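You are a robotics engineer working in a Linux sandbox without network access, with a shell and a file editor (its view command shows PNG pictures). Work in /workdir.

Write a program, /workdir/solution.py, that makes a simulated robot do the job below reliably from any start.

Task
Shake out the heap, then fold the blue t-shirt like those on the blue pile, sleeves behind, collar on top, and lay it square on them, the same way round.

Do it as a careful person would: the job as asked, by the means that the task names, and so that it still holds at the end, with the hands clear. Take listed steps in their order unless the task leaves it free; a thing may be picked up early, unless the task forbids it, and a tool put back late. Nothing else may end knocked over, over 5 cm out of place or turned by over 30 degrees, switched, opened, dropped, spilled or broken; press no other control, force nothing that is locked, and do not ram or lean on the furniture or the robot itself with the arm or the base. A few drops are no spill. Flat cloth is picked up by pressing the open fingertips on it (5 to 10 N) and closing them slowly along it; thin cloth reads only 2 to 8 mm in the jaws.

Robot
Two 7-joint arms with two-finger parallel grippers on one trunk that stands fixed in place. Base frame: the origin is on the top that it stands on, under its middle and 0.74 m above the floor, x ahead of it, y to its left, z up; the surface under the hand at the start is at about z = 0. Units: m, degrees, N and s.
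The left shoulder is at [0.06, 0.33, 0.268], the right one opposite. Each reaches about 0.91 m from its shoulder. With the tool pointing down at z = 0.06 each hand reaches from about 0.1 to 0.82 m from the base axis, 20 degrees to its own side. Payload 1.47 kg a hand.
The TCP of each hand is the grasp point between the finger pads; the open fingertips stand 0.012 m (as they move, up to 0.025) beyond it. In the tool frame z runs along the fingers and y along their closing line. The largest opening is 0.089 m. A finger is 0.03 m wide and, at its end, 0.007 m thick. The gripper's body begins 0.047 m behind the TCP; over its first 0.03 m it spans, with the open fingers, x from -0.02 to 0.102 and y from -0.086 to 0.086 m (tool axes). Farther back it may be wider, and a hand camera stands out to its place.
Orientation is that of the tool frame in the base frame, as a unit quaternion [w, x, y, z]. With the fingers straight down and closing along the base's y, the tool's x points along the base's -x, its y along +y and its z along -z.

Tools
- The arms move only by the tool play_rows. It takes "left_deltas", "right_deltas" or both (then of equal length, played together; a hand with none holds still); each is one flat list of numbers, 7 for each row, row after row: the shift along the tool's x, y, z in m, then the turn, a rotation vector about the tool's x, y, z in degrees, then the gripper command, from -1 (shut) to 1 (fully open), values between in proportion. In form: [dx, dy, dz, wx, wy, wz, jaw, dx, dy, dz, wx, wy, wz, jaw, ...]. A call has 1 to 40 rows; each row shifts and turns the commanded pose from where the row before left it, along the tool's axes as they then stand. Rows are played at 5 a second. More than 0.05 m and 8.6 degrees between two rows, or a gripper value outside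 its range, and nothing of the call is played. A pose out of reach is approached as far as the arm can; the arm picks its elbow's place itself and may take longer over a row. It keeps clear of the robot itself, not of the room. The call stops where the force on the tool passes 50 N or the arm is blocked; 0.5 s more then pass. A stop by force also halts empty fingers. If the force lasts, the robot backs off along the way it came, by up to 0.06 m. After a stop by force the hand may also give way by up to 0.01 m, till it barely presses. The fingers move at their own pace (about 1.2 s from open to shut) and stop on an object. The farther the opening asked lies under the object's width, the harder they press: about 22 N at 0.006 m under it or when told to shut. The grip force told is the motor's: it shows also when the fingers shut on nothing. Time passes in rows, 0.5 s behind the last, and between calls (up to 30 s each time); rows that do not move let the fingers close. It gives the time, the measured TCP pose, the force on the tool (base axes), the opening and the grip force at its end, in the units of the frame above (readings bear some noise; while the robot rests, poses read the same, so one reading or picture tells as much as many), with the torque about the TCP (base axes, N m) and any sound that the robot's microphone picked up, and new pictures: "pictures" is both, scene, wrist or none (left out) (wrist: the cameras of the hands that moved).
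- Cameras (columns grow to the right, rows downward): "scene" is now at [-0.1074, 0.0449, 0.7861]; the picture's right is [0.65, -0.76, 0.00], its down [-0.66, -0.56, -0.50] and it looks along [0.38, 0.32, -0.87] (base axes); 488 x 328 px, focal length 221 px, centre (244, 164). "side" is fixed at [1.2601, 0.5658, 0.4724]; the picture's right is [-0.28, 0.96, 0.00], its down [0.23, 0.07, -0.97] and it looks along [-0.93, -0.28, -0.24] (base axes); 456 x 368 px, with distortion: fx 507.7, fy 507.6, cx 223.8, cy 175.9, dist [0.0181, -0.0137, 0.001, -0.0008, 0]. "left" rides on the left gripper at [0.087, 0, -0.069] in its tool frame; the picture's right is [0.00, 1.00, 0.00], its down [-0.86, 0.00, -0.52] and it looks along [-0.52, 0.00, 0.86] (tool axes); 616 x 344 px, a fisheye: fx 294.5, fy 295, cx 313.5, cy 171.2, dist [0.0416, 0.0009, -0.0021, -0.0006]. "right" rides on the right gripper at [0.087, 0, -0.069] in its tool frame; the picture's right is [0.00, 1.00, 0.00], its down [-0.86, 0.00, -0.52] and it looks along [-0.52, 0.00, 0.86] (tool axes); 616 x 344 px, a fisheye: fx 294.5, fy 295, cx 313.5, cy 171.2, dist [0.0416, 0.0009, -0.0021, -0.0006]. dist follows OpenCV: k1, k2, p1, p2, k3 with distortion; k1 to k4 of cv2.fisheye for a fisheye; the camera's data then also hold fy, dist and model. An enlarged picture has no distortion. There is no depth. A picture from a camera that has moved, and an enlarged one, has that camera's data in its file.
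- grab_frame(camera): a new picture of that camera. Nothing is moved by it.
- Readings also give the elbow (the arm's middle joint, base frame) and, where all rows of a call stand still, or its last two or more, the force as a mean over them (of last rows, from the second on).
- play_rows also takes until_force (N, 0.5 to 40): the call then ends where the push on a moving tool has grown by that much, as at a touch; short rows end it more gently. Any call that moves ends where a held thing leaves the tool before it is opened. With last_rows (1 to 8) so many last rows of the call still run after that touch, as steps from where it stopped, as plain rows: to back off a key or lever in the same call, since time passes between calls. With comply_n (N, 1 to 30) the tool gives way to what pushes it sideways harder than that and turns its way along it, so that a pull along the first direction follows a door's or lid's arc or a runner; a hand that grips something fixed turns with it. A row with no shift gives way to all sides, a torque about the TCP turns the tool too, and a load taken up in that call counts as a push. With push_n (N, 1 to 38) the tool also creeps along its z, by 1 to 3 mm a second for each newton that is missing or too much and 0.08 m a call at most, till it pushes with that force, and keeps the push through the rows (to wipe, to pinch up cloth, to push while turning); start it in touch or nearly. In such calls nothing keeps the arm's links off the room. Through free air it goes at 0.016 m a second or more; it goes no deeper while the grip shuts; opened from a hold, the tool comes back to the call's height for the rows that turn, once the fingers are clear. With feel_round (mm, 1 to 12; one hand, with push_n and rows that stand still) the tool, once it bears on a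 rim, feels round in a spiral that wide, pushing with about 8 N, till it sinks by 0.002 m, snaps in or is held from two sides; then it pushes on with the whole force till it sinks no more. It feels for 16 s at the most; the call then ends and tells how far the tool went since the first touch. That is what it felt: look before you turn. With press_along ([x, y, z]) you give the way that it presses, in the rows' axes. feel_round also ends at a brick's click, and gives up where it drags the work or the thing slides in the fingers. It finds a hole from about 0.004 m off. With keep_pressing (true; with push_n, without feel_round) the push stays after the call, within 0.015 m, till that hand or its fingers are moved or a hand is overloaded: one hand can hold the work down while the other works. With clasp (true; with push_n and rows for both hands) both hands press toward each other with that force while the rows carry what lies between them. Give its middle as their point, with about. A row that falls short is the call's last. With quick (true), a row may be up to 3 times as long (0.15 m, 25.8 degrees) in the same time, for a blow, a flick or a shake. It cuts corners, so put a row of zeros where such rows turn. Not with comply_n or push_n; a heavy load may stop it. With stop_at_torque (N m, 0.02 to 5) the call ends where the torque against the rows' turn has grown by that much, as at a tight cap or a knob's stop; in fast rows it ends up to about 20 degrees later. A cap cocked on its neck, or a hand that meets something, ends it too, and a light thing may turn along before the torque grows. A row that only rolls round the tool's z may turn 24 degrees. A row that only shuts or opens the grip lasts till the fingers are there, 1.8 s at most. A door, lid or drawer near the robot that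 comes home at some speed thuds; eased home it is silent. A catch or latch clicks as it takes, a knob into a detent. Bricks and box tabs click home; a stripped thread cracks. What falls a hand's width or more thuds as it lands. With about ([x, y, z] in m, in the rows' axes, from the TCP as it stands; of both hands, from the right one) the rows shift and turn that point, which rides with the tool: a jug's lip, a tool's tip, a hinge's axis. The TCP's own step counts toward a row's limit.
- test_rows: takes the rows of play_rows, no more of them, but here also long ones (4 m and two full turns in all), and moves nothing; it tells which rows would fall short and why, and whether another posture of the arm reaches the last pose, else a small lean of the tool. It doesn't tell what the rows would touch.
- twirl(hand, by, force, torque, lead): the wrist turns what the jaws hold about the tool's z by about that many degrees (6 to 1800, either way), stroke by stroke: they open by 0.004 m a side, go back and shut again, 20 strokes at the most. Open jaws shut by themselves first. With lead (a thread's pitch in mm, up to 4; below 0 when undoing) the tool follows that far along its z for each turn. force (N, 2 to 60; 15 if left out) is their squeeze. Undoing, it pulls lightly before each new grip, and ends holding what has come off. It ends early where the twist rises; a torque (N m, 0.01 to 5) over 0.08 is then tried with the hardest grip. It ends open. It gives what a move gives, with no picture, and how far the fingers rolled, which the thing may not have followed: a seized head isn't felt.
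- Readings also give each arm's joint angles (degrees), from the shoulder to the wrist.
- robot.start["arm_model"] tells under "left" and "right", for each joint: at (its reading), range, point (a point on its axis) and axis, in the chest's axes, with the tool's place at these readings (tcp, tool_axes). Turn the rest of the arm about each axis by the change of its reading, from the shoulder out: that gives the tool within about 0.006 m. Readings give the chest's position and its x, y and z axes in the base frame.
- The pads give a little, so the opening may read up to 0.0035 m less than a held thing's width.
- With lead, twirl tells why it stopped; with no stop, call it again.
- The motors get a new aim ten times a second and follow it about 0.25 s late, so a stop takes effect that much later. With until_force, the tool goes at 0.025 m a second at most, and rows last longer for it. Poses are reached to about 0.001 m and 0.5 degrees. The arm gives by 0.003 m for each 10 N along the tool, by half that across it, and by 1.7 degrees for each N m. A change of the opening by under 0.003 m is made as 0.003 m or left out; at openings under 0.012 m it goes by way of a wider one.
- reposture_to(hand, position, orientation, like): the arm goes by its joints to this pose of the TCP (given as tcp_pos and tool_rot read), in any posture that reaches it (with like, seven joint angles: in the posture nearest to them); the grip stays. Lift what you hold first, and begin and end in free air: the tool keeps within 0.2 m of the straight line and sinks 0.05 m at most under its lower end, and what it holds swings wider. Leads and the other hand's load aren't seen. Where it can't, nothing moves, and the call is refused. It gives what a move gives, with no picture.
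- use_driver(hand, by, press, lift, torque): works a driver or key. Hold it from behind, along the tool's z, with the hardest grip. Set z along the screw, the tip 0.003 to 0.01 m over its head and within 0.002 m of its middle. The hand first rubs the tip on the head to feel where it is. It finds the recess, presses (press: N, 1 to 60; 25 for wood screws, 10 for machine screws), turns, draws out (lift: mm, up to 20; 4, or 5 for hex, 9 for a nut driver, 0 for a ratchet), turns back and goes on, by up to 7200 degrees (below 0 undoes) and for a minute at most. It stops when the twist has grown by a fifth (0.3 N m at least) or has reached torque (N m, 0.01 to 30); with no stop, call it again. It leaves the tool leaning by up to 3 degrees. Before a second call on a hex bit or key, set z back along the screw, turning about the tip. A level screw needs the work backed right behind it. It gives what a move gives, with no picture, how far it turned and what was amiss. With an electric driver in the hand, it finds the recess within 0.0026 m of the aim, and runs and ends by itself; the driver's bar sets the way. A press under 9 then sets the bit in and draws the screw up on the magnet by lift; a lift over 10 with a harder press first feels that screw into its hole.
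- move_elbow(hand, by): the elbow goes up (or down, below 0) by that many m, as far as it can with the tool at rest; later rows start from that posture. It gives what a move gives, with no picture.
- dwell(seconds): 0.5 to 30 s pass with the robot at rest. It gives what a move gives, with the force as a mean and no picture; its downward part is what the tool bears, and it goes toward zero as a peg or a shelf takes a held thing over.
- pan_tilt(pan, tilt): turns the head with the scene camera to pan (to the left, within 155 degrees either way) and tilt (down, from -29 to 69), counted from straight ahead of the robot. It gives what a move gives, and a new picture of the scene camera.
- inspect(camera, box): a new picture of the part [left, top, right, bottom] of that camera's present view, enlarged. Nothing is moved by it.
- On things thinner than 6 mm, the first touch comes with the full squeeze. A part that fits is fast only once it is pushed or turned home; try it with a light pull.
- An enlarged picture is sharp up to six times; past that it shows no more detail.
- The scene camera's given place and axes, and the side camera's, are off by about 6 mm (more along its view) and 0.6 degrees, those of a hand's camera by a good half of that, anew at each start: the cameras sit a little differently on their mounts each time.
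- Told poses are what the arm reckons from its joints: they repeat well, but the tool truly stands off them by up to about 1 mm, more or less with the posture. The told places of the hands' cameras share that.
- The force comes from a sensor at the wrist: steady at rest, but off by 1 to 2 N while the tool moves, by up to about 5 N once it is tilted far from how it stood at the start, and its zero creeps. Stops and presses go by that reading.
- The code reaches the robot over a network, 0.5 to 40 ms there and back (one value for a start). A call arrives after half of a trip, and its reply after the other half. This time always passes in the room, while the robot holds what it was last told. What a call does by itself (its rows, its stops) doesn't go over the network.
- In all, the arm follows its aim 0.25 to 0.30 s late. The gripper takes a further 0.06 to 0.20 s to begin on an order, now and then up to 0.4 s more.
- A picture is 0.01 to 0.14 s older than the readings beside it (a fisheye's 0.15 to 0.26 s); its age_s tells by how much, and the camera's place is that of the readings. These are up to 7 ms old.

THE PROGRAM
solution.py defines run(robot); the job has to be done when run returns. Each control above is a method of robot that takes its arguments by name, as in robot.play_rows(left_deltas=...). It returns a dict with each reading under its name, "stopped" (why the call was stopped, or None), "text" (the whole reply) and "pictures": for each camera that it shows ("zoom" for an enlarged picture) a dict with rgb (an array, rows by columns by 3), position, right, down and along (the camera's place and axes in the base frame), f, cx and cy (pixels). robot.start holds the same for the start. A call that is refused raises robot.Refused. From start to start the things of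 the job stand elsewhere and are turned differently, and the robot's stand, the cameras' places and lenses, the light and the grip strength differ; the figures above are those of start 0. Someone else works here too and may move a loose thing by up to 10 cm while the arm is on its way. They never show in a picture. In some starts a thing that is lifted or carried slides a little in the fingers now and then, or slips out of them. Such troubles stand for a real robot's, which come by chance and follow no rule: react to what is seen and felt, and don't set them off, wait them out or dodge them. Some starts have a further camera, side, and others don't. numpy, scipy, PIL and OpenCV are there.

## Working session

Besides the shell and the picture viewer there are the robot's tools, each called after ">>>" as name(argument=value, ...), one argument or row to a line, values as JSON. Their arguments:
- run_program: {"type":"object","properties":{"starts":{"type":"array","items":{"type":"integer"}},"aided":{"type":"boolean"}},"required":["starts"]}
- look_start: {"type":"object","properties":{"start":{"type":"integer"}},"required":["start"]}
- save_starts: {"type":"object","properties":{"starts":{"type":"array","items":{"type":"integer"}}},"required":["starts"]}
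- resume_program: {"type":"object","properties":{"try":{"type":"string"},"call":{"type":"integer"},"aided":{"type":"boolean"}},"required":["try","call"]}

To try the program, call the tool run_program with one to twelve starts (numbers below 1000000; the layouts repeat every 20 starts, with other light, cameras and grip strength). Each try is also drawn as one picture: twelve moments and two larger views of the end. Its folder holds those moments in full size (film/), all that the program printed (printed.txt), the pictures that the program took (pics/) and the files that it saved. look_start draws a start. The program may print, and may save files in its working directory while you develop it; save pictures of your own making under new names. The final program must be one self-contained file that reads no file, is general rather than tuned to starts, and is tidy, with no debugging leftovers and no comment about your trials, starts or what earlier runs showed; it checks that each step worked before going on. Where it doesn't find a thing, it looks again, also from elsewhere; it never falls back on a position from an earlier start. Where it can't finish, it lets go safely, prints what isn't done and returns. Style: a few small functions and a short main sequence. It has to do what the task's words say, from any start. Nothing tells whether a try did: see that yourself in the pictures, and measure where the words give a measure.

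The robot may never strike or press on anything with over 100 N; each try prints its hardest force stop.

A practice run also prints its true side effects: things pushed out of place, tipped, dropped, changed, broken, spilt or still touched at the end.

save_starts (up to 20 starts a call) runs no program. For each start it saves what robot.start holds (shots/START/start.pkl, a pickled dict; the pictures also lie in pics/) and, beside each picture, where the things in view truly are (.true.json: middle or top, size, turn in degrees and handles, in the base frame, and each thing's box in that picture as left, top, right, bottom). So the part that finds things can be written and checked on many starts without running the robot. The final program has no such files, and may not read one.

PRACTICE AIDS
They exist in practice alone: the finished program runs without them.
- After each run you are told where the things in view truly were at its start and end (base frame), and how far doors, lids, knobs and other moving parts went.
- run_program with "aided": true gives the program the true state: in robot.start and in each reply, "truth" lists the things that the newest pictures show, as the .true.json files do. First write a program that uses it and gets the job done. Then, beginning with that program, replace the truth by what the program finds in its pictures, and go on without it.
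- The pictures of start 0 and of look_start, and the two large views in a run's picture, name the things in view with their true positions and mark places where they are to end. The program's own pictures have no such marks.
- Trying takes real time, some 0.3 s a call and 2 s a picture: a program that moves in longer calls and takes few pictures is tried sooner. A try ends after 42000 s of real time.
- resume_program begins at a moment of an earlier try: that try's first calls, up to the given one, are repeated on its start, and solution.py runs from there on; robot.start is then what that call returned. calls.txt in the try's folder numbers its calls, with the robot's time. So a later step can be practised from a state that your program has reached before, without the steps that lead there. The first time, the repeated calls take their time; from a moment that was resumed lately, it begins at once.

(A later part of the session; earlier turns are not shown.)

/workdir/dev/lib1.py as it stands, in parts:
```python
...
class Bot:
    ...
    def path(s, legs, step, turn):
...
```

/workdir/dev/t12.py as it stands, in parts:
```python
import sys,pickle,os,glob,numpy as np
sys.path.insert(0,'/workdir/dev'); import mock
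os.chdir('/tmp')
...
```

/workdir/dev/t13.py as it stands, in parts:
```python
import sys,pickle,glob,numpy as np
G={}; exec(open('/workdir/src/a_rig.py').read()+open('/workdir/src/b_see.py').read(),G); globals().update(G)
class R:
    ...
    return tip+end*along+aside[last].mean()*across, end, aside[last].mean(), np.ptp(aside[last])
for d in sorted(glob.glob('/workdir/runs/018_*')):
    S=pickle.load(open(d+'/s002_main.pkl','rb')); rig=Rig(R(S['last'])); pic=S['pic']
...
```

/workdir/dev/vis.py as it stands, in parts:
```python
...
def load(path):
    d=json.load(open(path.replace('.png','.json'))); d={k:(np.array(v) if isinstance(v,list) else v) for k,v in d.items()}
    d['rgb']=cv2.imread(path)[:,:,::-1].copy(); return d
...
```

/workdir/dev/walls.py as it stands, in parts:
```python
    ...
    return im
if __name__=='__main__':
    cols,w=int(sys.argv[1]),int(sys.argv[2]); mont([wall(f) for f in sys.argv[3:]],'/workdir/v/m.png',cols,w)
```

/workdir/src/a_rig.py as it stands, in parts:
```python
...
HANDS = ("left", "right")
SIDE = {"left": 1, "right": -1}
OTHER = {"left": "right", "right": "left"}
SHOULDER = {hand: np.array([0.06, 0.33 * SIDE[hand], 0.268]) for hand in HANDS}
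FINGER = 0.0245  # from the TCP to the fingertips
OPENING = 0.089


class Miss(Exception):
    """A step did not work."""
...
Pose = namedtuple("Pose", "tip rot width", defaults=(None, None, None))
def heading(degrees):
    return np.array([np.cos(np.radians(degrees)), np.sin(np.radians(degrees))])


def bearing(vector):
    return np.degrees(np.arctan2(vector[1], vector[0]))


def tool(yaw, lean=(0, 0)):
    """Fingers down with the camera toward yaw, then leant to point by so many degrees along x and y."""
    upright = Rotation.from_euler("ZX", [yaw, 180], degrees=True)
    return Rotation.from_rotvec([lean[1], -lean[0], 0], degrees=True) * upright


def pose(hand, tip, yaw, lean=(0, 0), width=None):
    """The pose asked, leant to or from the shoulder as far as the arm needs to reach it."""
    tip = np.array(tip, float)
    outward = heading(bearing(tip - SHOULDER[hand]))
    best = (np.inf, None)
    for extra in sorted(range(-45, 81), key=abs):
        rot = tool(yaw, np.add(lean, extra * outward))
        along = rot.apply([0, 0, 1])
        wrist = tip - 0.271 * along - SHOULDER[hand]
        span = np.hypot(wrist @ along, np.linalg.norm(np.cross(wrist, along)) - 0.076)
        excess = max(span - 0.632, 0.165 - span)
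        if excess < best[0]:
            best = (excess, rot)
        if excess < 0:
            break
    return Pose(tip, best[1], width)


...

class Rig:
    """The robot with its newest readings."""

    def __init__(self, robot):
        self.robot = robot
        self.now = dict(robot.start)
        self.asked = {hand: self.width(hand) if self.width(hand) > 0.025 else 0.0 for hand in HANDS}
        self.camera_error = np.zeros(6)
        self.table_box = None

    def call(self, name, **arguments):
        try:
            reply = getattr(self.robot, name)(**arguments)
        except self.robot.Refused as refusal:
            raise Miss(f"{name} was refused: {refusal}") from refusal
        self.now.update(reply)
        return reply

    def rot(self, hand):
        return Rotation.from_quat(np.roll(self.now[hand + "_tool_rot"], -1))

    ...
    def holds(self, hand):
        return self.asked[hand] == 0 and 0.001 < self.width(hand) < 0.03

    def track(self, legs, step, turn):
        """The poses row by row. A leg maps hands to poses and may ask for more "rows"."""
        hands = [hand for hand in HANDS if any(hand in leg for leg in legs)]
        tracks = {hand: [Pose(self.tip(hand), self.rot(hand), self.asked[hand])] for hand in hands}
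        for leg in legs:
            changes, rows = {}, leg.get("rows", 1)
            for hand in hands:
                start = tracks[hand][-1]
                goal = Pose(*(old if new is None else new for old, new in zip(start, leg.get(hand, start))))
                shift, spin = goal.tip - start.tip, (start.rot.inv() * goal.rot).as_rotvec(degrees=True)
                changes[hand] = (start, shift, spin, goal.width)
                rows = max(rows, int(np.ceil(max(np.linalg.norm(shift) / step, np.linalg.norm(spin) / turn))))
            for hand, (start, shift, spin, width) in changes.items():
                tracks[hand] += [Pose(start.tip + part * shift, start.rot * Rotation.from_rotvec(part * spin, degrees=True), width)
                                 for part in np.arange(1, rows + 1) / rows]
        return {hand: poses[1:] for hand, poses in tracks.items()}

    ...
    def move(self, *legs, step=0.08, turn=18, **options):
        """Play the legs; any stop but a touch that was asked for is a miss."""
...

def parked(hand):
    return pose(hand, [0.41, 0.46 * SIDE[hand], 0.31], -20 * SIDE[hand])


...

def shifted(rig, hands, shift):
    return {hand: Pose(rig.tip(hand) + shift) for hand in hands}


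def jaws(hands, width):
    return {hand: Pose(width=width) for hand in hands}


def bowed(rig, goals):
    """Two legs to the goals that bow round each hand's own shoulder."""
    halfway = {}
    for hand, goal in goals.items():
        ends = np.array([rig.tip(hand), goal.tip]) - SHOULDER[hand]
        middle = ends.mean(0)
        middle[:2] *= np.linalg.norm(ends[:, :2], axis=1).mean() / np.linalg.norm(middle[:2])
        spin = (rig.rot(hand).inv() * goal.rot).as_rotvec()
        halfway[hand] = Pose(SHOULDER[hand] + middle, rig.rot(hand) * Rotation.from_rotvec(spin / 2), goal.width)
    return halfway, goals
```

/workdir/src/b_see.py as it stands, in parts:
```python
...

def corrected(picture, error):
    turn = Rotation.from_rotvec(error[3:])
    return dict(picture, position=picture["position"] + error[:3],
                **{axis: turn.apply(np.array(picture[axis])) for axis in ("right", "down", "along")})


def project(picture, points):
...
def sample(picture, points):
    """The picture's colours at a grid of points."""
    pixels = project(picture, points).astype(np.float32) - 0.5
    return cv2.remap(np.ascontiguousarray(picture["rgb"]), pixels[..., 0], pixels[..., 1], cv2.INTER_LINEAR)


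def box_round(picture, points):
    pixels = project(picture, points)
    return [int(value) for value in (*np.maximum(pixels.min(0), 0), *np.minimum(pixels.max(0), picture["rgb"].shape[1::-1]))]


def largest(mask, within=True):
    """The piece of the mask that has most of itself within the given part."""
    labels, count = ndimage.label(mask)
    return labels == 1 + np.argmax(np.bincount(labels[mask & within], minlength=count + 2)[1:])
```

View /workdir/v/m.png

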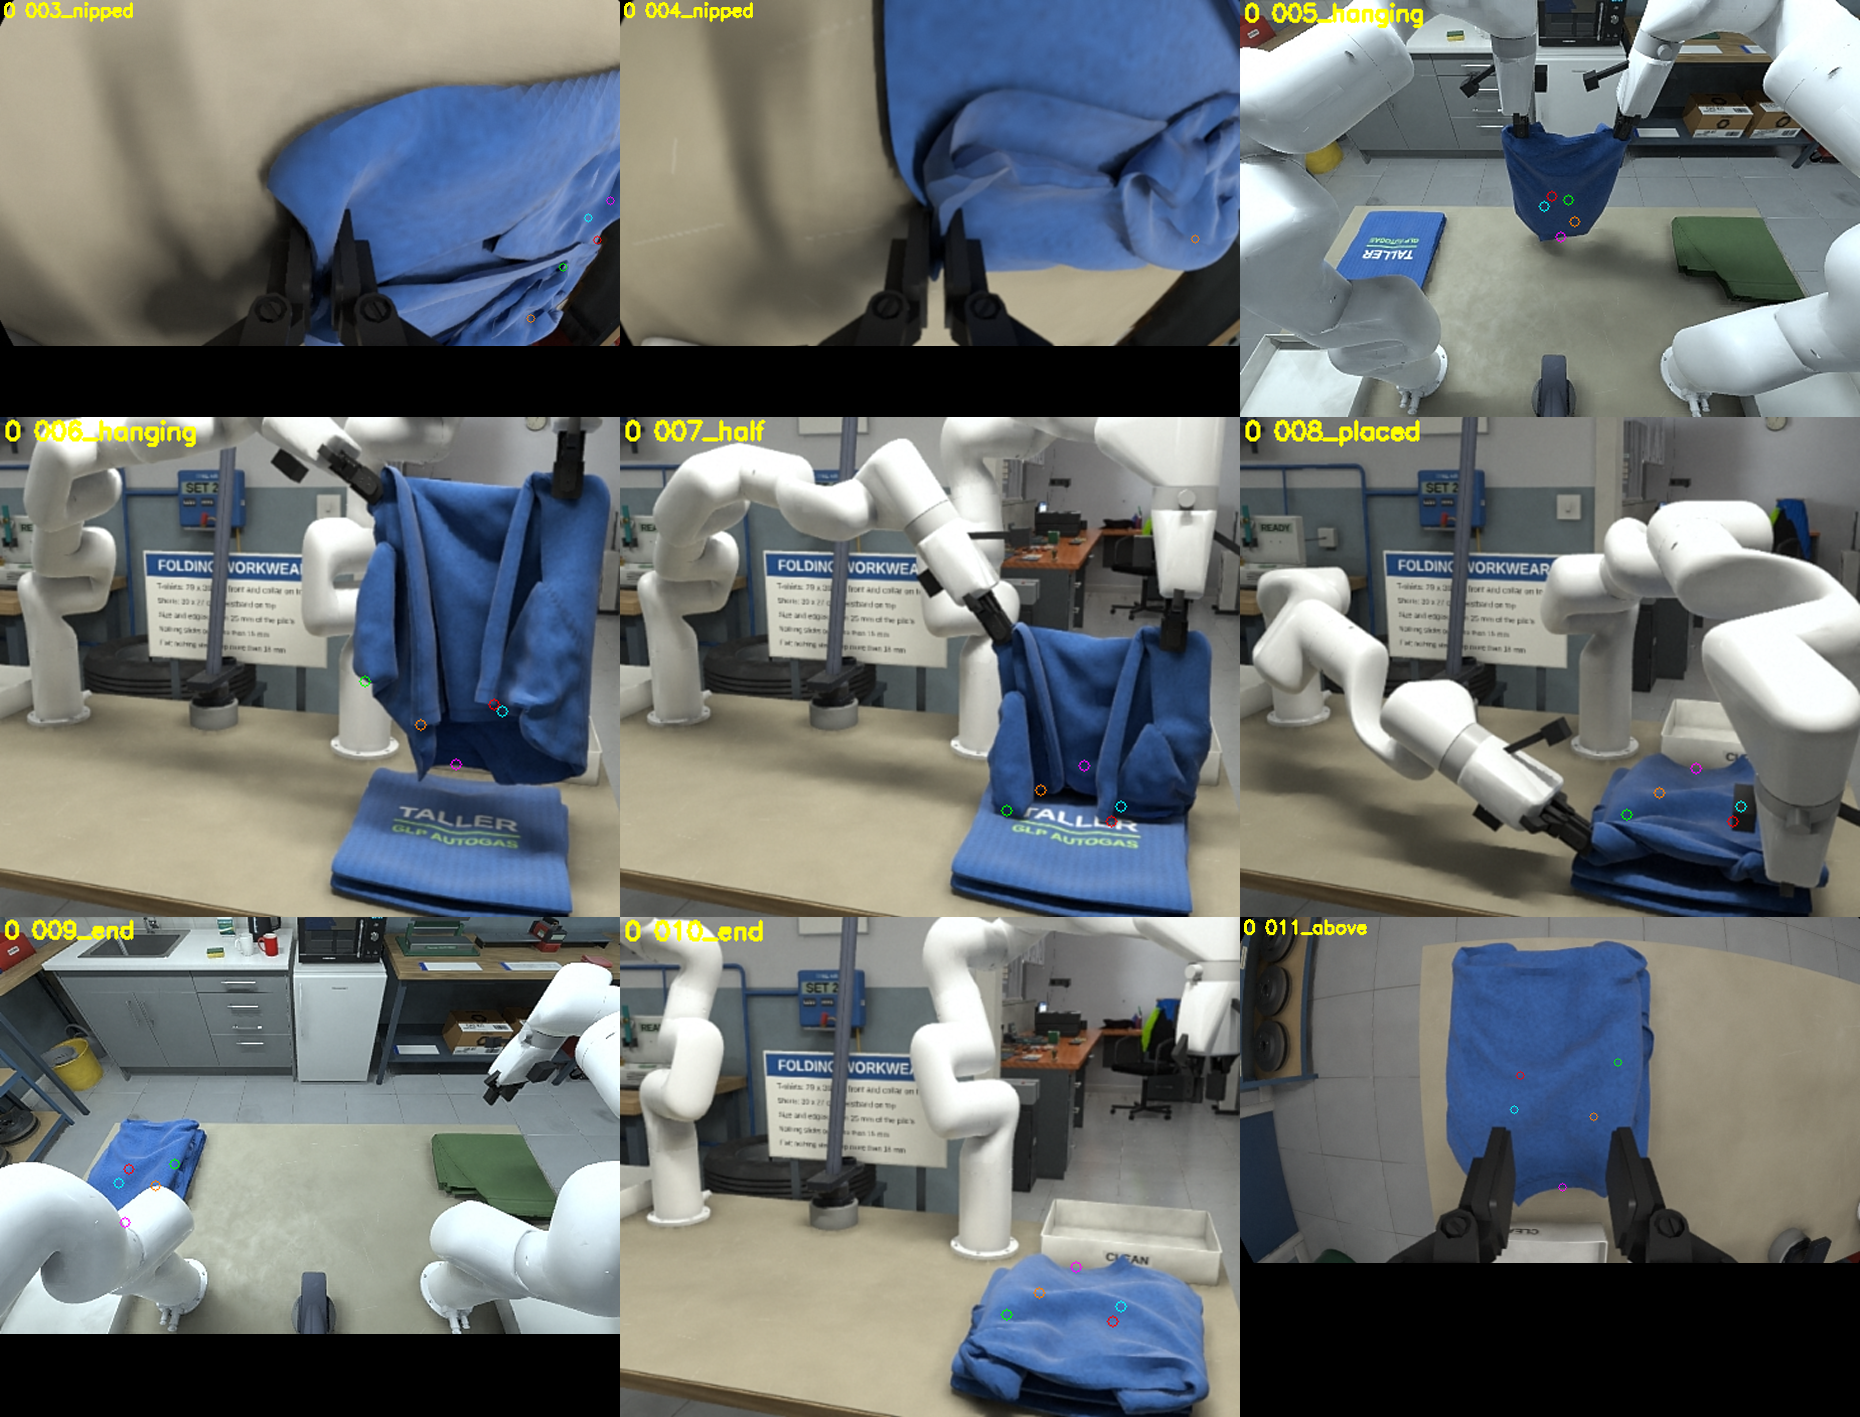

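```bash
cd /workdir; grep -h "stopped:" runs/*/log.txt | sed 's/row [0-9]*//; s/[0-9.]* N/N/' | sort | uniq -c | sort -rn | head; grep -l "left the tool" runs/*/log.txt; python - <<'EOF'
import pickle
d=pickle.load(open('/workdir/runs/018_start0/s005_main.pkl','rb')); print(d['pic']['rgb'].shape, {k:(v if not hasattr(v,'shape') or v.size<5 else None) for k,v in d['pic'].items()}); print(list(d['last'])); print(d['truth'].keys())
EOF
head -12 runs/017_start0/calls.txt | cut -c1-200; cat runs/017_start0/printed.txt | tail -3
```

```text
     19    stopped: stopped in  (right hand): the force on the tool changed by as much as was asked; the 
     11    stopped: stopped in  (left hand): the force on the tool changed by as much as was asked; the c
     10    stopped: stopped in  (right hand): the force on the tool changed by as much as was asked; the commanded pose now lies on th
      9    stopped: stopped in  (left hand): the force on the tool changed by as much as was asked; the commanded pose now lies on the 
      6    stopped: stopped in  (left hand): the force on the tool changed by as much as was asked; the commanded pose now lies on the
      4    stopped: stopped in  (right hand): the arm was blocked (upper arm on something outside); the commanded pose is now the measu
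      3    stopped: stopped in  (right hand): the force on the tool changed by as much as was asked; the commanded pose now lies on the
      3    stopped: stopped in  (left hand): the force on the tool changed by as much as was asked; the 
      2    stopped: stopped in  (right hand): the held thing left the tool; the commanded pose is now the
      2    stopped: stopped in  (right hand): the force on the tool passed its limit at N (the reading
runs/005_start11/log.txt
runs/005_start5/log.txt
runs/005_start7/log.txt
runs/005_start9/log.txt
(328, 488, 3) {'position': array([-7.920e-02,  1.000e-04,  7.996e-01]), 'right': array([ 0.0014, -1.    ,  0.    ]), 'down': array([-0.7664, -0.0011, -0.6424]), 'along': array([ 0.6424,  0.0009, -0.7664]), 'f': 273.9, 'cx': 281.9, 'cy': 124.4, 'age_s': 0.031, 'rgb': None}
['stopped', 'time', 'left_tcp_pos', 'left_tool_rot', 'left_force', 'left_torque', 'left_grip_width', 'left_grasp_force', 'left_joint angles', 'left_elbow', 'right_tcp_pos', 'right_tool_rot', 'right_force', 'right_torque', 'right_grip_width', 'right_grasp_force', 'right_joint angles', 'right_elbow', 'chest position', 'chest axes', 'head pan, tilt', 'truth', 'arm_model', "left joints allow a turn about the tool's z of", "right joints allow a turn about the tool's z of", 'taken', '4.10 times; it has an f, cx and cy of its own', '1.24 times; it has an f, cx and cy of its own']
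dict_keys(['blue t-shirt', 'folded blue t-shirt', 'green shorts', 'folded green shorts', 'laundry tub'])
1 4.5 s reposture_to
2 7.1 s reposture_to
3 8.6 s pan_tilt
4 8.6 s inspect
5 11.8 s play_rows
6 17.5 s play_rows
7 20.9 s play_rows
8 20.9 s grab_frame
9 24.2 s play_rows
10 24.2 s inspect
11 26.6 s play_rows
12 30.1 s play_rows
```

```bash
cd /workdir; python - <<'EOF'
s=open('src/a_rig.py').read()
a=s.index('def pose(hand'); b=s.index('class Rig')
s=s[:a]+'''def reaching(hand, tip, rot, width=None):
    """The pose asked, leant to or from the shoulder as far as the arm needs to reach it."""
    tip = np.array(tip, float)
    hinge = np.append(heading(bearing(tip - SHOULDER[hand]) - 90), 0)
    best = (np.inf, None)
    for lean in sorted(range(-45, 81), key=abs):
        leant = Rotation.from_rotvec(lean * hinge, degrees=True) * rot
        along = leant.apply([0, 0, 1])
        wrist = tip - 0.271 * along - SHOULDER[hand]
        span = np.hypot(wrist @ along, np.linalg.norm(np.cross(wrist, along)) - 0.076)
        excess = max(span - 0.632, 0.165 - span)
        if excess < best[0]:
            best = (excess, leant)
        if excess < 0:
            break
    return Pose(tip, best[1], width)


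def pose(hand, tip, yaw, lean=(0, 0), width=None):
    return reaching(hand, tip, tool(yaw, lean), width)


def aloft(hand, x, y, z):
    """A pose for carrying cloth: turned inward, and the more level the higher it is."""
    yaw = -45 * SIDE[hand]
    return pose(hand, [x, y, z], yaw, np.interp(z, [0.3, 0.8], [0, 75]) * heading(yaw))


def abreast(x, span, z):
    return {hand: aloft(hand, x, SIDE[hand] * span / 2, z) for hand in HANDS}


'''+s[b:]
s=s.replace('''        self.table_box = None
''','''        self.table_box = self.table_edge = self.pile = None
''')
s=s.replace('''    def track(self''','''    def span(self):
        return np.linalg.norm(self.tip("left") - self.tip("right"))

    def track(self''')
a=s.index('def parked')
s=s[:a]+'''def shifted(rig, hands, shift):
    return {hand: reaching(hand, rig.tip(hand) + shift, rig.rot(hand)) for hand in hands}


def jaws(hands, width):
    return {hand: Pose(width=width) for hand in hands}


def pause(rows):
    return {"rows": rows}


def bowed(rig, goals):
    """Two legs to the goals that bow round each hand's own shoulder."""
    halfway = {}
    for hand, goal in goals.items():
        ends = np.array([rig.tip(hand), goal.tip]) - SHOULDER[hand]
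        middle = ends.mean(0)
        middle[:2] *= np.linalg.norm(ends[:, :2], axis=1).mean() / np.linalg.norm(middle[:2])
        spin = (rig.rot(hand).inv() * goal.rot).as_rotvec()
        halfway[hand] = reaching(hand, SHOULDER[hand] + middle, rig.rot(hand) * Rotation.from_rotvec(spin / 2), goal.width)
    return halfway, goals


def parked(hand):
    return pose(hand, [0.41, 0.46 * SIDE[hand], 0.31], -20 * SIDE[hand])


def park(rig, hands=HANDS):
    rig.move(*bowed(rig, {hand: parked(hand) for hand in hands}), step=0.1)


def rest_posture(rig, hand):
    """Park the hand with its elbow up and its camera outward."""
    goal = parked(hand)
    rig.call("reposture_to", hand=hand, position=(goal.tip + [0, 0, FINGER]).tolist(),
             orientation=np.roll(goal.rot.as_quat(), 1).tolist(), like=[-20, -19, 0, 120, 0, 80, -40])


def confirm(fact, otherwise):
    if not fact:
        raise Miss(otherwise)


def carry(rig, hands, *legs, **options):
    """Move, and make sure that these hands still hold the cloth."""
    rig.move(*legs, **options)
    confirm(all(rig.holds(hand) for hand in hands), "the shirt slipped out of the fingers")


def shake(rig, hands, strokes):
    down, up = shifted(rig, hands, [0, 0, -0.13]), shifted(rig, hands, [0, 0, 0])
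    carry(rig, hands, *[down, pause(1), up, pause(1)] * strokes, pause(2), step=0.14)


def pinch(rig, grips):
    """Press the open fingertips on the cloth at these poses and close them along it."""
    def above(height):
        return {hand: grip._replace(tip=grip.tip + [0, 0, height]) for hand, grip in grips.items()}
    rig.move(*bowed(rig, above(0.10)), above(0.04) | pause(2), above(0.014) | pause(2), step=0.09)
    try:
        rig.move(pause(2), jaws(grips, 0) | pause(2), step=0.04, push_n=7)
    except Miss as stop:
        confirm("left the tool" in str(stop), str(stop))
        rig.move(jaws(grips, 0), step=0.04)
    return all(rig.holds(hand) for hand in grips)


def let_go(rig, hands, width=0.045):
    """Open, draw the fingers out of the cloth and rise."""
    rig.move(jaws(hands, width), step=0.04)
    drawn = {hand: reaching(hand, rig.tip(hand) - rig.rot(hand).apply([0, 0, 0.04]), rig.rot(hand)) for hand in hands}
    risen = {hand: reaching(hand, goal.tip + [0, 0, 0.08], goal.rot) for hand, goal in drawn.items()}
    rig.move(drawn | pause(2), risen)


def take(rig, find):
    """Pinch the cloth where find() says; after a miss, let go and look again."""
    for attempt in range(3):
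        grips = find(attempt)
        if pinch(rig, grips):
            return grips
        let_go(rig, grips)
        park(rig, grips)
    raise Miss("the fingers close on nothing")
'''
open('src/a_rig.py','w').write(s)

s=open('src/b_see.py').read()
s=s.replace('''def corrected(''','''TABLE = np.stack(np.mgrid[0:0.68:0.002, -0.5:0.8:0.002], -1)  # x and y of a level grid
WALL = np.stack(np.mgrid[-0.5:0.5:0.004, 0:0.8:0.004], -1)  # y and z of an upright grid

# A stack's outline with its middle, turn and size; the middle of its print and the way that it reads.
Stack = namedtuple("Stack", "points centre yaw length width logo way")


def corrected(''',1)
s+='''

def is_blue(colours):
    red, _, blue = np.moveaxis(cv2.GaussianBlur(colours, (0, 0), 0.8).astype(float), -1, 0)
    return (blue - red) / (blue + red + 12) > 0.24


def cloth(blue, within=True):
    """One piece of blue cloth, with its print filled in."""
    return ndimage.binary_fill_holes(largest(ndimage.binary_opening(blue), within))


def axes(yaw):
    return np.array([heading(yaw), heading(yaw + 90)]).T


def edge(points, through, toward):
    """Where the cloth ends on the line through a point, in the direction given."""
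    ahead, across = ((points - through) @ axes(toward)).T
    on_line = abs(across) < 0.008
    confirm(on_line.any(), "the shirt does not lie as it should")
    return through + ahead[on_line].max() * heading(toward)


def farthest(points, direction):
    return points[np.argmax(points @ direction)]


def lying(rig, height=0.004):
    """The points of the table, beside the pile, that the shirt covers."""
    blue = is_blue(sample(rig.picture(box=rig.table_box), np.insert(TABLE, 2, height, axis=-1)))
    return TABLE[cloth(blue & (TABLE[..., 1] < rig.pile.points[:, 1].min() - 0.012))]


def hanging(rig, hands):
    """The y and z of the points of the shirt that hangs from these hands, and whether its print shows."""
    picture, grip = rig.picture(), np.mean([rig.tip(hand) for hand in hands], axis=0)
    wall = np.insert(WALL, 0, grip[0], axis=-1)
    rays = wall - picture["position"]
    behind = wall - rays * (wall[..., 2:] - 0.03) / np.minimum(rays[..., 2:], -1e-6)
    on_pile = (behind[..., :2] > rig.pile.points.min(0) - 0.03).all(-1) & (behind[..., 0] < rig.table_edge)
    blue = is_blue(sample(picture, wall))
    shirt = cloth(blue & ~on_pile, np.linalg.norm(WALL - grip[1:] + [0, 0.2], axis=-1) < 0.15)
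    confirm(shirt.sum() > 100, "no shirt is seen under the hands")
    return WALL[shirt], (shirt & ~blue).sum() > 25


def stack_in(picture, height):
    """The large blue rectangle on the left of the table, if the picture shows one with a print."""
    colours = sample(picture, np.insert(TABLE, 2, height, axis=-1))
    blue = is_blue(colours)
    filled = ndimage.binary_fill_holes(blue)
    core = largest(ndimage.distance_transform_edt(filled) > 40, TABLE[..., 1] > 0.35)
    whole = largest(filled & (ndimage.distance_transform_edt(~core) < 70), core)
    red, green, _ = np.moveaxis(colours.astype(float), -1, 0)
    lime, white = (whole & ~blue & test for test in (green > 1.15 * red, green < 1.1 * red))
    if min(core.sum(), lime.sum(), white.sum()) < 50:
        return None
    points = TABLE[whole]
    rows = points.mean(0) + np.linspace([-0.1, 0], [0.1, 0], 11)
    middles = np.array([(edge(points, row, 90) + edge(points, row, -90)) / 2 for row in rows])
    yaw = bearing([1, np.polyfit(*middles.T, 1)[0]])
    low, high = np.percentile(points @ axes(yaw), [0, 100], axis=0)
    return Stack(points, axes(yaw) @ (low + high) / 2, yaw, *(high - low),
                 TABLE[lime | white].mean(0), bearing(TABLE[white].mean(0) - TABLE[lime].mean(0)))


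def view_stack(rig, height):
    """Look down on the blue pile with the left hand, from other places if it isn't seen."""
    for x, y in (0.37, 0.52), (0.44, 0.42), (0.34, 0.62):
        rig.move(*bowed(rig, {"left": pose("left", [x, y, 0.40], 0, (22, 0), OPENING)}), pause(1))
        stack = stack_in(rig.picture("left"), height)
        if stack:
            return stack
    raise Miss("the blue pile with a print on top is not seen")


def seen_tip(rig, picture, hand):
    """Where the picture shows the end of the shut fingers, which lie across the view."""
    tip, along = rig.tip(hand), rig.rot(hand).apply([0, 0, 1])
    across = np.cross(along, tip - picture["position"])
    ahead, aside = np.mgrid[-0.04:0.045:0.0005, -0.05:0.05:0.0005]
    grid = tip + ahead[..., None] * along + aside[..., None] * across / np.linalg.norm(across)
    colours = sample(picture, grid)
    grey = colours.mean(-1)
    finger = largest(ndimage.binary_opening((grey < 0.65 * np.percentile(grey, 75)) & ~is_blue(colours), iterations=3))
    confirm(finger.any(), "the fingers are not seen")
    return grid[finger & (ahead > np.percentile(ahead[finger], 99.7) - 0.008)].mean(0) + 0.004 * along


def calibrate(rig, view):
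    """Find how the head camera truly sits by showing it both hands' fingertips."""
    goals = {}
    for hand in HANDS:
        tip = np.array([0.44, 0.14 * SIDE[hand], 0.22])
        yaw = bearing(tip - view["position"]) - 90 * SIDE[hand]
        goals[hand] = Pose(tip, tool(yaw, 90 * heading(yaw)), 0.0)
    rig.move(goals, pause(1))
    rig.camera_error = np.zeros(6)
    picture = rig.picture(box=box_round(view, [[x, y, 0.22] for x in (0.38, 0.5) for y in (-0.2, 0.2)]))
    tips = [rig.tip(hand) for hand in HANDS]
    seen = project(picture, [seen_tip(rig, picture, hand) for hand in HANDS])

    def misfit(error):
        angles = (project(corrected(picture, error), tips) - seen) / picture["f"]
        return np.append(angles / 0.001, error / np.repeat([0.006, 0.01], 3))
    rig.camera_error = least_squares(misfit, np.zeros(6), x_scale=0.01).x


def far_edge(picture):
    """The x at which the table's warm colour gives way to the floor's."""
    xs, ys = np.mgrid[0.45:0.67:0.001, -0.3:0.3:0.01]
    colours = sample(picture, np.stack([xs, ys, 0 * xs], -1)).astype(float)
    warmth = ndimage.gaussian_filter1d(np.median(colours[..., 0] - colours[..., 2], axis=1), 3, order=1)
    return xs[np.argmin(warmth), 0]


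def get_ready(rig):
    for hand in HANDS:
        rest_posture(rig, hand)
    view = rig.call("pan_tilt", pan=0, tilt=50)["pictures"]["scene"]
    rig.table_box = box_round(view, [[x, y, 0] for x in (0.12, 0.68) for y in (-0.44, 0.44)])
    calibrate(rig, view)
    rig.move({hand: parked(hand)._replace(width=OPENING) for hand in HANDS}, step=0.1)
    rig.table_edge = far_edge(rig.picture(box=rig.table_box))
    rig.pile = view_stack(rig, PILE_HEIGHT)
    park(rig, ["left"])
'''
open('src/b_see.py','w').write(s)
s=open('src/a_rig.py').read().replace("OPENING = 0.089\n","OPENING = 0.089\nPILE_HEIGHT = 0.035\n"); open('src/a_rig.py','w').write(s)
EOF
cat > src/c_unfold.py <<'EOF'


# ---------------------------------------------------------------- shaking out

# How the shirt hangs between both hands: "sleeves", "diagonal", "side" or None; y and z of its
# lowest point and of its two lower corners; whether the print faces the robot.
Hold = namedtuple("Hold", "kind span depth lowest corners printed")


def tip_grip(hand, points, toward):
    """A grip just inside the tip of the cloth that points that way."""
    tip = farthest(points, heading(toward))
    inward = bearing(points[np.linalg.norm(points - tip, axis=1) < 0.05].mean(0) - tip)
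    easy = bearing(tip - SHOULDER[hand][:2]) - 10 * SIDE[hand]
    return {hand: pose(hand, [*(tip + 0.018 * heading(inward)), 0], easy + (inward - easy + 90) % 180 - 90, width=0.055)}


def take_tip(rig, hand, toward):
    def find(attempt):
        points = lying(rig)
        confirm(len(points) > 200, "no tip of the shirt lies on the table")
        return tip_grip(hand, points, toward)
    take(rig, find)


def take_any(rig):
    """Get the shirt into one hand, from the table or else from the pile, and tell which hand."""
    def find(attempt):
        points = lying(rig)
        if len(points) < 200:
            spot = rig.pile.centre + 0.06 * attempt * heading(rig.pile.yaw)
            return {"left": pose("left", [*spot, PILE_HEIGHT + 0.01], 0, width=0.06)}
        toward = (205, 250, 160)[attempt]
        return tip_grip("right" if farthest(points, heading(toward))[1] > -0.05 else "left", points, toward)

    for hand in HANDS:
        if rig.holds(hand):
            return hand
    rig.move(jaws(HANDS, 0.06), step=0.04)
    if any(np.linalg.norm(rig.tip(hand) - parked(hand).tip) > 0.02 for hand in HANDS):
        let_go(rig, HANDS, 0.06)
        for hand in HANDS:
            rest_posture(rig, hand)
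    return next(iter(take(rig, find)))


def dangle(rig, hand):
    """Shake the shirt in this hand alone and tell how long it then hangs."""
    other = OTHER[hand]
    if rig.asked[other] == 0:
        rig.move(jaws([other], 0.06), step=0.04)
    rise = {each: shifted(rig, [each], [0, 0, 0.1])[each] for each in HANDS if rig.tip(each)[2] < 0.15}
    carry(rig, [hand], rise, {hand: aloft(hand, 0.375, 0, max(0.42, rig.tip(hand)[2])), other: parked(other)},
          {hand: aloft(hand, 0.39, -0.1 * SIDE[hand], 0.835)})
    shake(rig, [hand], 2)
    return rig.tip(hand)[2] - hanging(rig, [hand])[0][:, 1].min()


def pass_to_lowest(rig, hand, length):
    """Trail the lowest tip on to the table and take it with the other hand."""
    side, end = SIDE[hand], max(0.07, length - 0.35)
    carry(rig, [hand], {hand: aloft(hand, 0.38, -0.17 * side, length + 0.02)},
          {hand: aloft(hand, 0.39, 0.05 * side, (length + 2 * end) / 3)}, {hand: aloft(hand, 0.40, 0.28 * side, end)}, step=0.065)
    take_tip(rig, OTHER[hand], -90 * side)


def kind_of_hold(span, depth, lowest, corners):
    hem = corners["left"] - corners["right"]
    if 0.56 < span < 0.73 and 0.36 < depth < 0.54 and hem[0] > 0.38 and abs(hem[1]) < 0.08:
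        return "sleeves"
    if span > 0.68 and 0.37 < depth < 0.5 and abs(lowest[0]) > 0.06:
        return "diagonal"
    return "side" if 0.4 < span < 0.58 and depth > 0.56 else None


def spread(rig, guess):
    """Draw the shirt taut between the hands, shake it, and see how it hangs."""
    low = [hand for hand in HANDS if rig.tip(hand)[2] < 0.1]
    carry(rig, HANDS, shifted(rig, low, [0, 0, 0.1]), abreast(0.42, guess - 0.10, 0.71))
    carry(rig, HANDS, abreast(0.42, guess + 0.14, 0.71), step=0.005, until_force=3)
    span = rig.span() + 0.03
    carry(rig, HANDS, abreast(0.42, 0.93 * rig.span(), 0.71))
    shake(rig, HANDS, 1)
    points, printed = hanging(rig, HANDS)
    lowest = farthest(points, [0, -1])
    corners = {hand: farthest(points, [0.6 * SIDE[hand], -1]) for hand in HANDS}
    depth = 0.71 - lowest[1]
    return Hold(kind_of_hold(span, depth, lowest, corners), rig.span(), depth, lowest, corners, printed)


def swap_to_lowest(rig, hand, hold):
    """Trail the lowest tip on to the table and change this hand's grip to it."""
    end = max(0.08, hold.depth - 0.34)
    carry(rig, HANDS, abreast(0.31, hold.span, hold.depth + 0.03), abreast(0.43, hold.span, (hold.depth + end) * 0.45),
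          abreast(0.56, hold.span, end), {hand: aloft(hand, 0.53, 0.26 * SIDE[hand], 0.05)}, step=0.06)
    rig.move(jaws([hand], 0.06), step=0.04)
    rig.move(shifted(rig, [hand], [0, 0, 0.1]), {hand: parked(hand)})
    take_tip(rig, hand, 180 - 15 * np.sign(hold.lowest[0]))


def work_to_sleeves(rig, guess):
    """Change grips until the shirt hangs by its sleeves with its back to the robot.

    Held by a hem corner and a sleeve, it hangs with the other sleeve lowest. If the print shows, the hand at the hem
    takes that sleeve; if not, the hand at the sleeve does, which turns the shirt round.
    """
    hem_hand, turned = None, False
    for _ in range(4):
        hold = spread(rig, guess)
        if hold.kind == "sleeves":
            return hold if turned or hold.printed else None
        if hold.kind == "diagonal":
            hem_hand = "left" if hold.lowest[0] > 0 else "right"
        if hold.kind is None or hem_hand is None:
            return None
        turned = hold.printed or hold.kind == "side"
        swap_to_lowest(rig, hem_hand if turned else OTHER[hem_hand], hold)
        guess = 0.6 if turned else 0.45
    return None


def shake_out(rig):
    """Shake the shirt and pass it from tip to tip until it hangs open by its sleeves."""
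    hand = take_any(rig)
    for _ in range(10):
        length = dangle(rig, hand)
        pass_to_lowest(rig, hand, length)
        hand = OTHER[hand]
        hold = length > 0.62 and work_to_sleeves(rig, length)
        if hold:
            return hold
    raise Miss("the shirt does not hang open")
EOF
cat > src/d_fold.py <<'EOF'


# ---------------------------------------------------------------- folding

def trail_body(rig, hold, start):
    """Set the hem down at x = start and lay the body toward the robot."""
    hem, middle = hold.corners["left"] - hold.corners["right"], (hold.corners["left"] + hold.corners["right"]) / 2
    drop = 0.71 - middle[1]

    def at(x, z, lean, part=1.0):
        half = np.interp(part, [0, 1], [0.24, hold.span / 2])
        return {hand: pose(hand, [max(x, 0.19), SIDE[hand] * half - part * 0.6 * middle[0], z - part * SIDE[hand] * 0.6 * hem[1]],
                           -45 * SIDE[hand], (lean, 0)) for hand in HANDS}
    carry(rig, HANDS, at(start - 0.1, drop + 0.06, 25), at(start, drop + 0.04, 30) | pause(3), pause(3))
    carry(rig, HANDS, at(start - 0.02, drop - 0.005, 25), at(start - 0.12, drop - 0.075, 10), at(start - 0.22, drop - 0.165, -5),
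          at(start - 0.32, drop - 0.28, -20), at(start - 0.37, 0.09, -25, 0.5), at(0.19, 0.025, -25, 0), step=0.04)


def hem_corners(points):
    return {hand: farthest(points, [1, 0.6 * SIDE[hand]]) for hand in HANDS}


def lay_body(rig, hold):
    """Lay the body flat, face up, with its hem just short of the table's far edge."""
    start = rig.table_edge - 0.035
    for _ in range(4):
        trail_body(rig, hold, start)
        corners = hem_corners(lying(rig))
        gaps = [rig.table_edge - corner[0] for corner in corners.values()]
        if 0.002 < min(gaps) and max(gaps) < 0.06 and corners["left"][1] - corners["right"][1] > 0.42:
            let_go(rig, HANDS, 0.06)
            return park(rig)
        start += np.clip(min(gaps) - 0.015, -0.025, 0.04)
    raise Miss("the hem does not lie flat on the table")


def waist_grip(points, hand, below):
    """A grip on the shirt's side at that distance from the hem."""
    side, corner = SIDE[hand], hem_corners(points)[hand]
    border = np.array([edge(points, corner - [back, 0], 90 * side) for back in np.arange(0.04, 0.23, 0.02)])
    way = bearing([1, np.polyfit(*border.T, 1)[0]])
    hem = edge(points, border.mean(0) - [0, 0.014 * side], way)
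    return pose(hand, [*(hem - below * heading(way)), 0], way - 90 * side, width=0.04)


def halve(rig):
    """Lift the shirt by its sides so that it doubles, and lay it face down with the fold toward the robot."""
    def find(attempt):
        points = lying(rig)
        return {hand: waist_grip(points, hand, 0.84 * rig.pile.length) for hand in HANDS}

    def at(x, z, rows=1):
        return {hand: pose(hand, [x, SIDE[hand] * half - 0.01, z], -90 * SIDE[hand]) for hand in HANDS} | pause(rows)
    take(rig, find)
    half = rig.span() / 2
    carry(rig, HANDS, shifted(rig, HANDS, [0, 0, 0.1]), at(0.42, 0.52), step=0.07)
    shake(rig, HANDS, 2)
    points, printed = hanging(rig, HANDS)
    confirm(printed, "the doubled shirt does not show its front")
    confirm(abs(0.52 - points[:, 1].min() - rig.pile.length - 0.02) < 0.06, "the doubled shirt hangs too long or too short")
    beyond = rig.table_edge + 0.045
    carry(rig, HANDS, at(beyond, 0.42, 5), at(beyond, 0.26, 3), at(0.45, 0.13, 5), at(0.30, 0.04, 4), at(0.24, 0.008, 3))
    let_go(rig, HANDS)
    park(rig)


def collar(points, middle):
    """The point between the collar's two tips, at the far end of the shirt near y = middle."""
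    ys = middle + np.arange(-0.11, 0.111, 0.002)
    outline = np.array([points[abs(points[:, 1] - y) < 0.003, 0].max(initial=0) for y in ys])
    tips = np.minimum(outline[:-70], outline[70:])
    best = np.argmax(ndimage.gaussian_filter1d(tips, 1.5))
    return np.array([(outline[best] + outline[best + 70]) / 2, ys[best + 35]])


def ends_of(points):
    """The middle of the fold and the middle of the collar."""
    inside = edge(points, points.mean(0), 180) + [0.04, 0]
    fold = edge(points, (edge(points, inside, 90) + edge(points, inside, -90)) / 2, 180)
    return fold, collar(points, fold[1])


def fold_side(rig, hand, fold, top):
    """Fold this hand's side of the shirt, with its sleeve, on to the back."""
    side, other = SIDE[hand], OTHER[hand]
    apart = {hand: 12, other: -10}

    def find(attempt):
        points = lying(rig)
        xs = {hand: edge(points, fold + [0, 0.19 * side], 180)[0] + 0.03, other: top[0] - 0.17}
        return {each: pose(each, [x, edge(points, np.array([x, 0]), 90 * side)[1] - 0.012 * side, 0], 0, (apart[each], 0), 0.04)
                for each, x in xs.items()}

    def over(each, angle):
        x, y, _ = grips[each].tip
        arm = np.interp(x, [fold[0], top[0]], [fold[1], top[1]]) + side * (rig.pile.width / 2 + 0.007) - y
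        part = (1 - np.cos(angle)) / 2
        return pose(each, [x, y + 2 * arm * part, 0.024 * part + 0.6 * abs(arm) * np.sin(angle)], 0, (apart[each], 25 * side * part))
    grips = take(rig, find)
    carry(rig, HANDS, *[{each: over(each, angle) for each in HANDS} for angle in np.linspace(0, np.pi, 10)[1:]], step=0.04)
    let_go(rig, HANDS, 0.04)
    park(rig)


def fold_sides(rig):
    fold, top = ends_of(lying(rig))
    confirm(abs(top[0] - fold[0] - rig.pile.length - 0.01) < 0.035, "the doubled shirt is not as long as the pile")
    for hand in "right", "left":
        fold_side(rig, hand, fold, top)


# ---------------------------------------------------------------- stacking

INSET = {"left": 0.035, "right": 0.035}


def take_packet(rig):
    """Take the folded shirt by its fold, through the flaps; tell its length and each hand's offset from its middle."""
    def find(attempt):
        points = lying(rig, 0.01)
        fold, top = ends_of(points)
        sides = {hand: edge(points, fold + [0.04, 0], 90 * SIDE[hand]) for hand in HANDS}
        confirm(abs(sides["left"][1] - sides["right"][1] - rig.pile.width) < 0.035, "the folded shirt is not as wide as the pile")
        packet.update(length=top[0] - fold[0], middle=fold[1])
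        return {hand: pose(hand, [*(edge(points, side - [0, INSET[hand] * SIDE[hand]], 180) + [0.016, 0]), 0],
                           90 - 8 * SIDE[hand], (14, 0), 0.05) for hand, side in sides.items()}
    packet = {}
    take(rig, find)
    return packet["length"], {hand: rig.tip(hand)[1] - packet["middle"] for hand in HANDS}


def lay_on_pile(rig):
    """Turn the folded shirt face up on to the pile: the collar lands first, the fold is carried on over it."""
    pile = rig.pile = view_stack(rig, PILE_HEIGHT)
    park(rig, ["left"])
    length, offsets = take_packet(rig)

    def at(centre, short, z, rows, back=0, aside=25):
        spots = {hand: centre + axes(pile.yaw) @ [length / 2 - 0.03 - short, offsets[hand] - 0.006 + 0.003 * SIDE[hand]] for hand in HANDS}
        leans = {"left": (-back, 0), "right": (0, aside)}
        return {hand: pose(hand, [*spots[hand], z], pile.yaw + 90, leans[hand]) for hand in HANDS} | pause(rows)
    carry(rig, HANDS, shifted(rig, HANDS, [0.02, 0, 0.08]), at(np.array([pile.centre[0], 0]), 0.09, length + 0.05, 7, aside=10), pause(2))
    carry(rig, HANDS, at(pile.centre, 0.13, length + 0.09, 10), at(pile.centre, 0.33, length + 0.075, 6), pause(1))
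    carry(rig, HANDS, at(pile.centre, 0.34, length + 0.025, 2), at(pile.centre, 0.19, 0.27, 5, 0, 35),
          at(pile.centre, 0.06, 0.12, 5, 20, 40), at(pile.centre, 0, PILE_HEIGHT + 0.022, 4, 35, 40))
    let_go(rig, HANDS, 0.04)
    rig.move({"right": aloft("right", 0.45, 0, 0.3), "left": pose("left", [0.45, 0.55, 0.25], 45)})
    park(rig, ["right"])


def smooth(rig):
    """Stroke the fold flat with the shut fingers."""
    def at(ahead, aside, z):
        spot = rig.pile.centre + axes(rig.pile.yaw) @ [ahead, aside]
        return {"left": pose("left", [*spot, PILE_HEIGHT + z], rig.pile.yaw, (-20, 0), 0.0)}
    end = rig.pile.length / 2
    for aside in -0.1, 0, 0.1:
        rig.move(at(end - 0.1, aside, 0.08), at(end - 0.08, aside, 0.024) | pause(2), at(end + 0.01, aside, 0.02) | pause(5),
                 at(end, aside, 0.08))


def check(rig):
    """Make sure that the shirt lies on the pile, square, within its edges and reading the same way."""
    pile, now = rig.pile, view_stack(rig, PILE_HEIGHT + 0.012)
    park(rig, ["left"])
    beyond = abs((now.points - pile.centre) @ axes(pile.yaw)).max(0) - [pile.length / 2, pile.width / 2]
    confirm(beyond.max() < 0.03, "the shirt hangs over the pile's edge")
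    confirm(np.linalg.norm(now.logo - pile.logo) < 0.05 and heading(now.way) @ heading(pile.way) > 0.9,
            "the shirt does not lie like those on the pile")


def fold_and_stack(rig):
    if rig.pile is None:
        get_ready(rig)
    lay_body(rig, shake_out(rig))
    halve(rig)
    fold_sides(rig)
    lay_on_pile(rig)
    smooth(rig)
    check(rig)


def give_up(rig):
    """Set down on the table whatever is held, and take the hands away."""
    holding = [hand for hand in HANDS if rig.holds(hand)]
    if holding:
        rig.move(*[{hand: aloft(hand, 0.38, 0.1 * SIDE[hand], z) for hand in holding} for z in (0.6, 0.1)])
    let_go(rig, HANDS, 0.06)
    park(rig)


def run(robot):
    rig = Rig(robot)
    for _ in range(5):
        try:
            return fold_and_stack(rig)
        except Miss as miss:
            print(f"Not done yet: {miss}.")
    try:
        give_up(rig)
    except Miss as miss:
        print(f"The hands are not clear: {miss}.")
    print("The blue t-shirt does not lie neatly folded on the blue pile.")
EOF
cat > src/build.sh <<'EOF'
#!/bin/bash
# build.sh [final]
cd /workdir/src
if [ "$1" = final ]; then cat a_rig.py b_see.py c_unfold.py d_fold.py > ../solution.py
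else cat a_rig.py b_see.py c_unfold.py d_fold.py y_var.py z_dbg.py > ../solution.py; fi
EOF
chmod +x src/build.sh
cat > dev/t14.py <<'EOF'
import sys,pickle,glob,numpy as np
sys.path.insert(0,'/workdir/dev')
exec(''.join(open(f'/workdir/src/{n}.py').read() for n in('a_rig','b_see','c_unfold','d_fold')))
class R:
    def __init__(s,last): s.start=last
def rig_of(f):
    S=pickle.load(open(f,'rb')); r=Rig(R(S['last'])); r.picture=lambda *a,**k:S['pic']; r.S=S; return r
r3=lambda v:np.round(v,3).tolist()
if __name__=='__main__':
  for d in sorted(glob.glob('/workdir/runs/018_*')):
    r=rig_of(d+'/s003_main.pkl'); t=r.S['truth']['folded blue t-shirt']; s=stack_in(r.S['pic'],0.035)
    print(d[-7:],r3(s.centre-t['centre'][:2]),round(s.yaw-t['yaw']+90,1),r3([s.length,s.width]),r3((s.logo-s.centre)@axes(s.yaw)),round((s.way-s.yaw)%360,1),r3(far_edge(rig_of(d+'/s005_main.pkl').S['pic'])))
  for f in sorted(glob.glob('/workdir/runs/007_*/*spread.pkl')):
    r=rig_of(f); r.pile=s; r.table_edge=0.6; z=r.tip('left')[2]
    points,printed=hanging(r,HANDS); lowest=farthest(points,[0,-1]); corners={h:farthest(points,[0.6*SIDE[h],-1]) for h in HANDS}
    blue=is_blue(sample(r.S['pic'],np.insert(WALL,0,r.tip('left')[0],axis=-1))); m=np.zeros(blue.shape,bool); m[tuple(np.round((points-WALL[0,0])/0.004).astype(int).T)]=1
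    span=(r.now['left_tcp_pos'][1]-r.now['right_tcp_pos'][1])/0.93
    print(f[18:-11],kind_of_hold(span,z-lowest[1],lowest,corners),r3([span,r.span(),z-lowest[1],lowest[0]]),r3(corners['left']-corners['right']),(m&~blue).sum())
EOF
python dev/t14.py
```

```text
_start0 [0.002, -0.003] -0.1 [0.35, 0.281] [0.021, -0.0] 178.7 0.602
_start1 [0.001, 0.003] 0.4 [0.353, 0.281] [0.022, -0.0] 178.0 0.599
start12 [0.001, 0.004] 0.8 [0.348, 0.279] [0.024, -0.0] 176.7 0.606
start16 [0.003, 0.001] -0.5 [0.349, 0.28] [0.022, 0.001] 180.7 0.596
start19 [0.01, 0.003] -0.8 [0.355, 0.286] [0.022, 0.001] 178.5 0.592
_start2 [0.005, -0.003] -0.4 [0.352, 0.282] [0.021, 0.002] 181.1 0.599
start21 [0.004, -0.003] 0.4 [0.348, 0.279] [0.021, -0.0] 177.4 0.594
_start3 [0.002, -0.0] 0.3 [0.346, 0.276] [0.022, 0.001] 183.7 0.609
start30 [0.004, 0.005] -0.3 [0.354, 0.282] [0.022, 0.001] 180.4 0.589
_start5 [-0.001, 0.0] -0.5 [0.352, 0.284] [0.023, 0.001] 180.2 0.593
_start7 [0.0, -0.003] -0.6 [0.351, 0.279] [0.021, 0.002] 181.0 0.588
_start8 [0.003, 0.001] -0.4 [0.344, 0.276] [0.022, 0.002] 179.3 0.597
start0/s004 diagonal [0.767, 0.687, 0.385, 0.136] [0.308, -0.088] 37
start0/s007 sleeves [0.65, 0.574, 0.435, -0.164] [0.424, 0.016] 0
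start1/s004 diagonal [0.742, 0.663, 0.396, 0.092] [0.3, -0.096] 15
start1/s007 sleeves [0.635, 0.56, 0.41, -0.052] [0.432, 0.0] 17
start10/s004 None [0.734, 0.656, 0.37, 0.092] [0.296, -0.076] 26
start10/s007 sleeves [0.644, 0.568, 0.422, -0.152] [0.412, 0.008] 10
start12/s004 diagonal [0.766, 0.686, 0.432, 0.104] [0.312, -0.12] 13
start12/s007 side [0.488, 0.423, 0.631, -0.104] [0.144, -0.048] 84
start2/s006 sleeves [0.691, 0.616, 0.417, 0.112] [0.396, -0.024] 0
start2/s009 diagonal [0.71, 0.634, 0.425, 0.1] [0.292, -0.068] 662
start2/s012 diagonal [0.775, 0.694, 0.388, 0.1] [0.292, -0.064] 352
start2/s015 sleeves [0.644, 0.567, 0.426, -0.096] [0.404, 0.028] 14
start20/s004 diagonal [0.788, 0.706, 0.401, 0.084] [0.308, -0.088] 11
start20/s007 side [0.472, 0.408, 0.635, -0.08] [0.152, -0.06] 321
start21/s004 diagonal [0.746, 0.667, 0.404, 0.092] [0.3, -0.096] 47
start21/s007 None [0.517, 0.45, 0.535, -0.16] [0.416, 0.208] 706
start3/s010 None [0.772, 0.692, 0.336, 0.036] [0.444, 0.112] 6
start3/s013 None [0.604, 0.531, 0.602, 0.076] [0.392, -0.196] 26
start30/s004 diagonal [0.784, 0.703, 0.413, 0.104] [0.304, -0.108] 10
start30/s007 None [0.557, 0.487, 0.538, -0.14] [0.024, 0.004] 552
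start32/s004 None [0.755, 0.676, 0.413, 0.012] [0.212, -0.06] 13
start32/s007 None [0.618, 0.543, 0.331, 0.212] [0.084, -0.012] 10
start5/s006 diagonal [0.783, 0.702, 0.388, -0.14] [0.288, 0.064] 255
start5/s009 None [0.507, 0.44, 0.539, 0.156] [0.044, -0.012] 2
start7/s004 None [0.706, 0.63, 0.313, 0.064] [0.032, 0.012] 2
start7/s007 None [0.777, 0.696, 0.356, 0.128] [0.316, -0.048] 32
start7/s010 side [0.467, 0.403, 0.63, -0.008] [0.156, -0.064] 715
```

```bash
cd /workdir; cat > dev/t15.py <<'EOF'
from t14 import *
s=stack_in(rig_of('/workdir/runs/018_start0/s003_main.pkl').S['pic'],0.035)
for f in sorted(glob.glob('/workdir/runs/007_*/*spread.pkl')):
    r=rig_of(f); r.pile=s; r.table_edge=0.6
    points,printed=hanging(r,HANDS); c=sample(r.S['pic'],np.insert(WALL,0,r.tip('left')[0],axis=-1)); blue=is_blue(c)
    m=np.zeros(blue.shape,bool); m[tuple(np.round((points-WALL[0,0])/0.004).astype(int).T)]=1
    c=c.astype(float); R_,G_,B_=np.moveaxis(c,-1,0); inner=ndimage.binary_erosion(ndimage.binary_closing(m,iterations=4),iterations=2)
    med=np.median(c[m],0)
    print(f[18:-11],(m&~blue).sum(),[int((inner&(G_>k*B_)&(G_>1.15*R_)&(G_>med[1])).sum()) for k in (0.85,0.95,1.05)],int((inner&~blue&(R_>1.5*med[0])).sum()),end=' | ')
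EOF
cd dev; python t15.py
```

```text
start0/s004 37 [0, 0, 0] 1 | start0/s007 0 [0, 0, 0] 0 | start1/s004 15 [0, 0, 0] 0 | start1/s007 17 [0, 0, 0] 0 | start10/s004 26 [0, 0, 0] 21 | start10/s007 10 [0, 0, 0] 0 | start12/s004 13 [0, 0, 0] 0 | start12/s007 84 [78, 61, 41] 56 | start2/s006 0 [0, 0, 0] 9 | start2/s009 662 [279, 228, 173] 455 | start2/s012 352 [79, 58, 39] 240 | start2/s015 14 [0, 0, 0] 0 | start20/s004 11 [0, 0, 0] 0 | start20/s007 321 [207, 153, 103] 217 | start21/s004 47 [0, 0, 0] 33 | start21/s007 706 [312, 258, 203] 499 | start3/s010 6 [3, 3, 1] 13 | start3/s013 26 [0, 0, 0] 0 | start30/s004 10 [0, 0, 0] 0 | start30/s007 552 [214, 155, 102] 420 | start32/s004 13 [0, 0, 0] 0 | start32/s007 10 [0, 0, 0] 0 | start5/s006 255 [90, 63, 42] 221 | start5/s009 2 [0, 0, 0] 5 | start7/s004 2 [0, 0, 0] 0 | start7/s007 32 [0, 0, 0] 19 | start7/s010 715 [302, 237, 178] 532 | 
```

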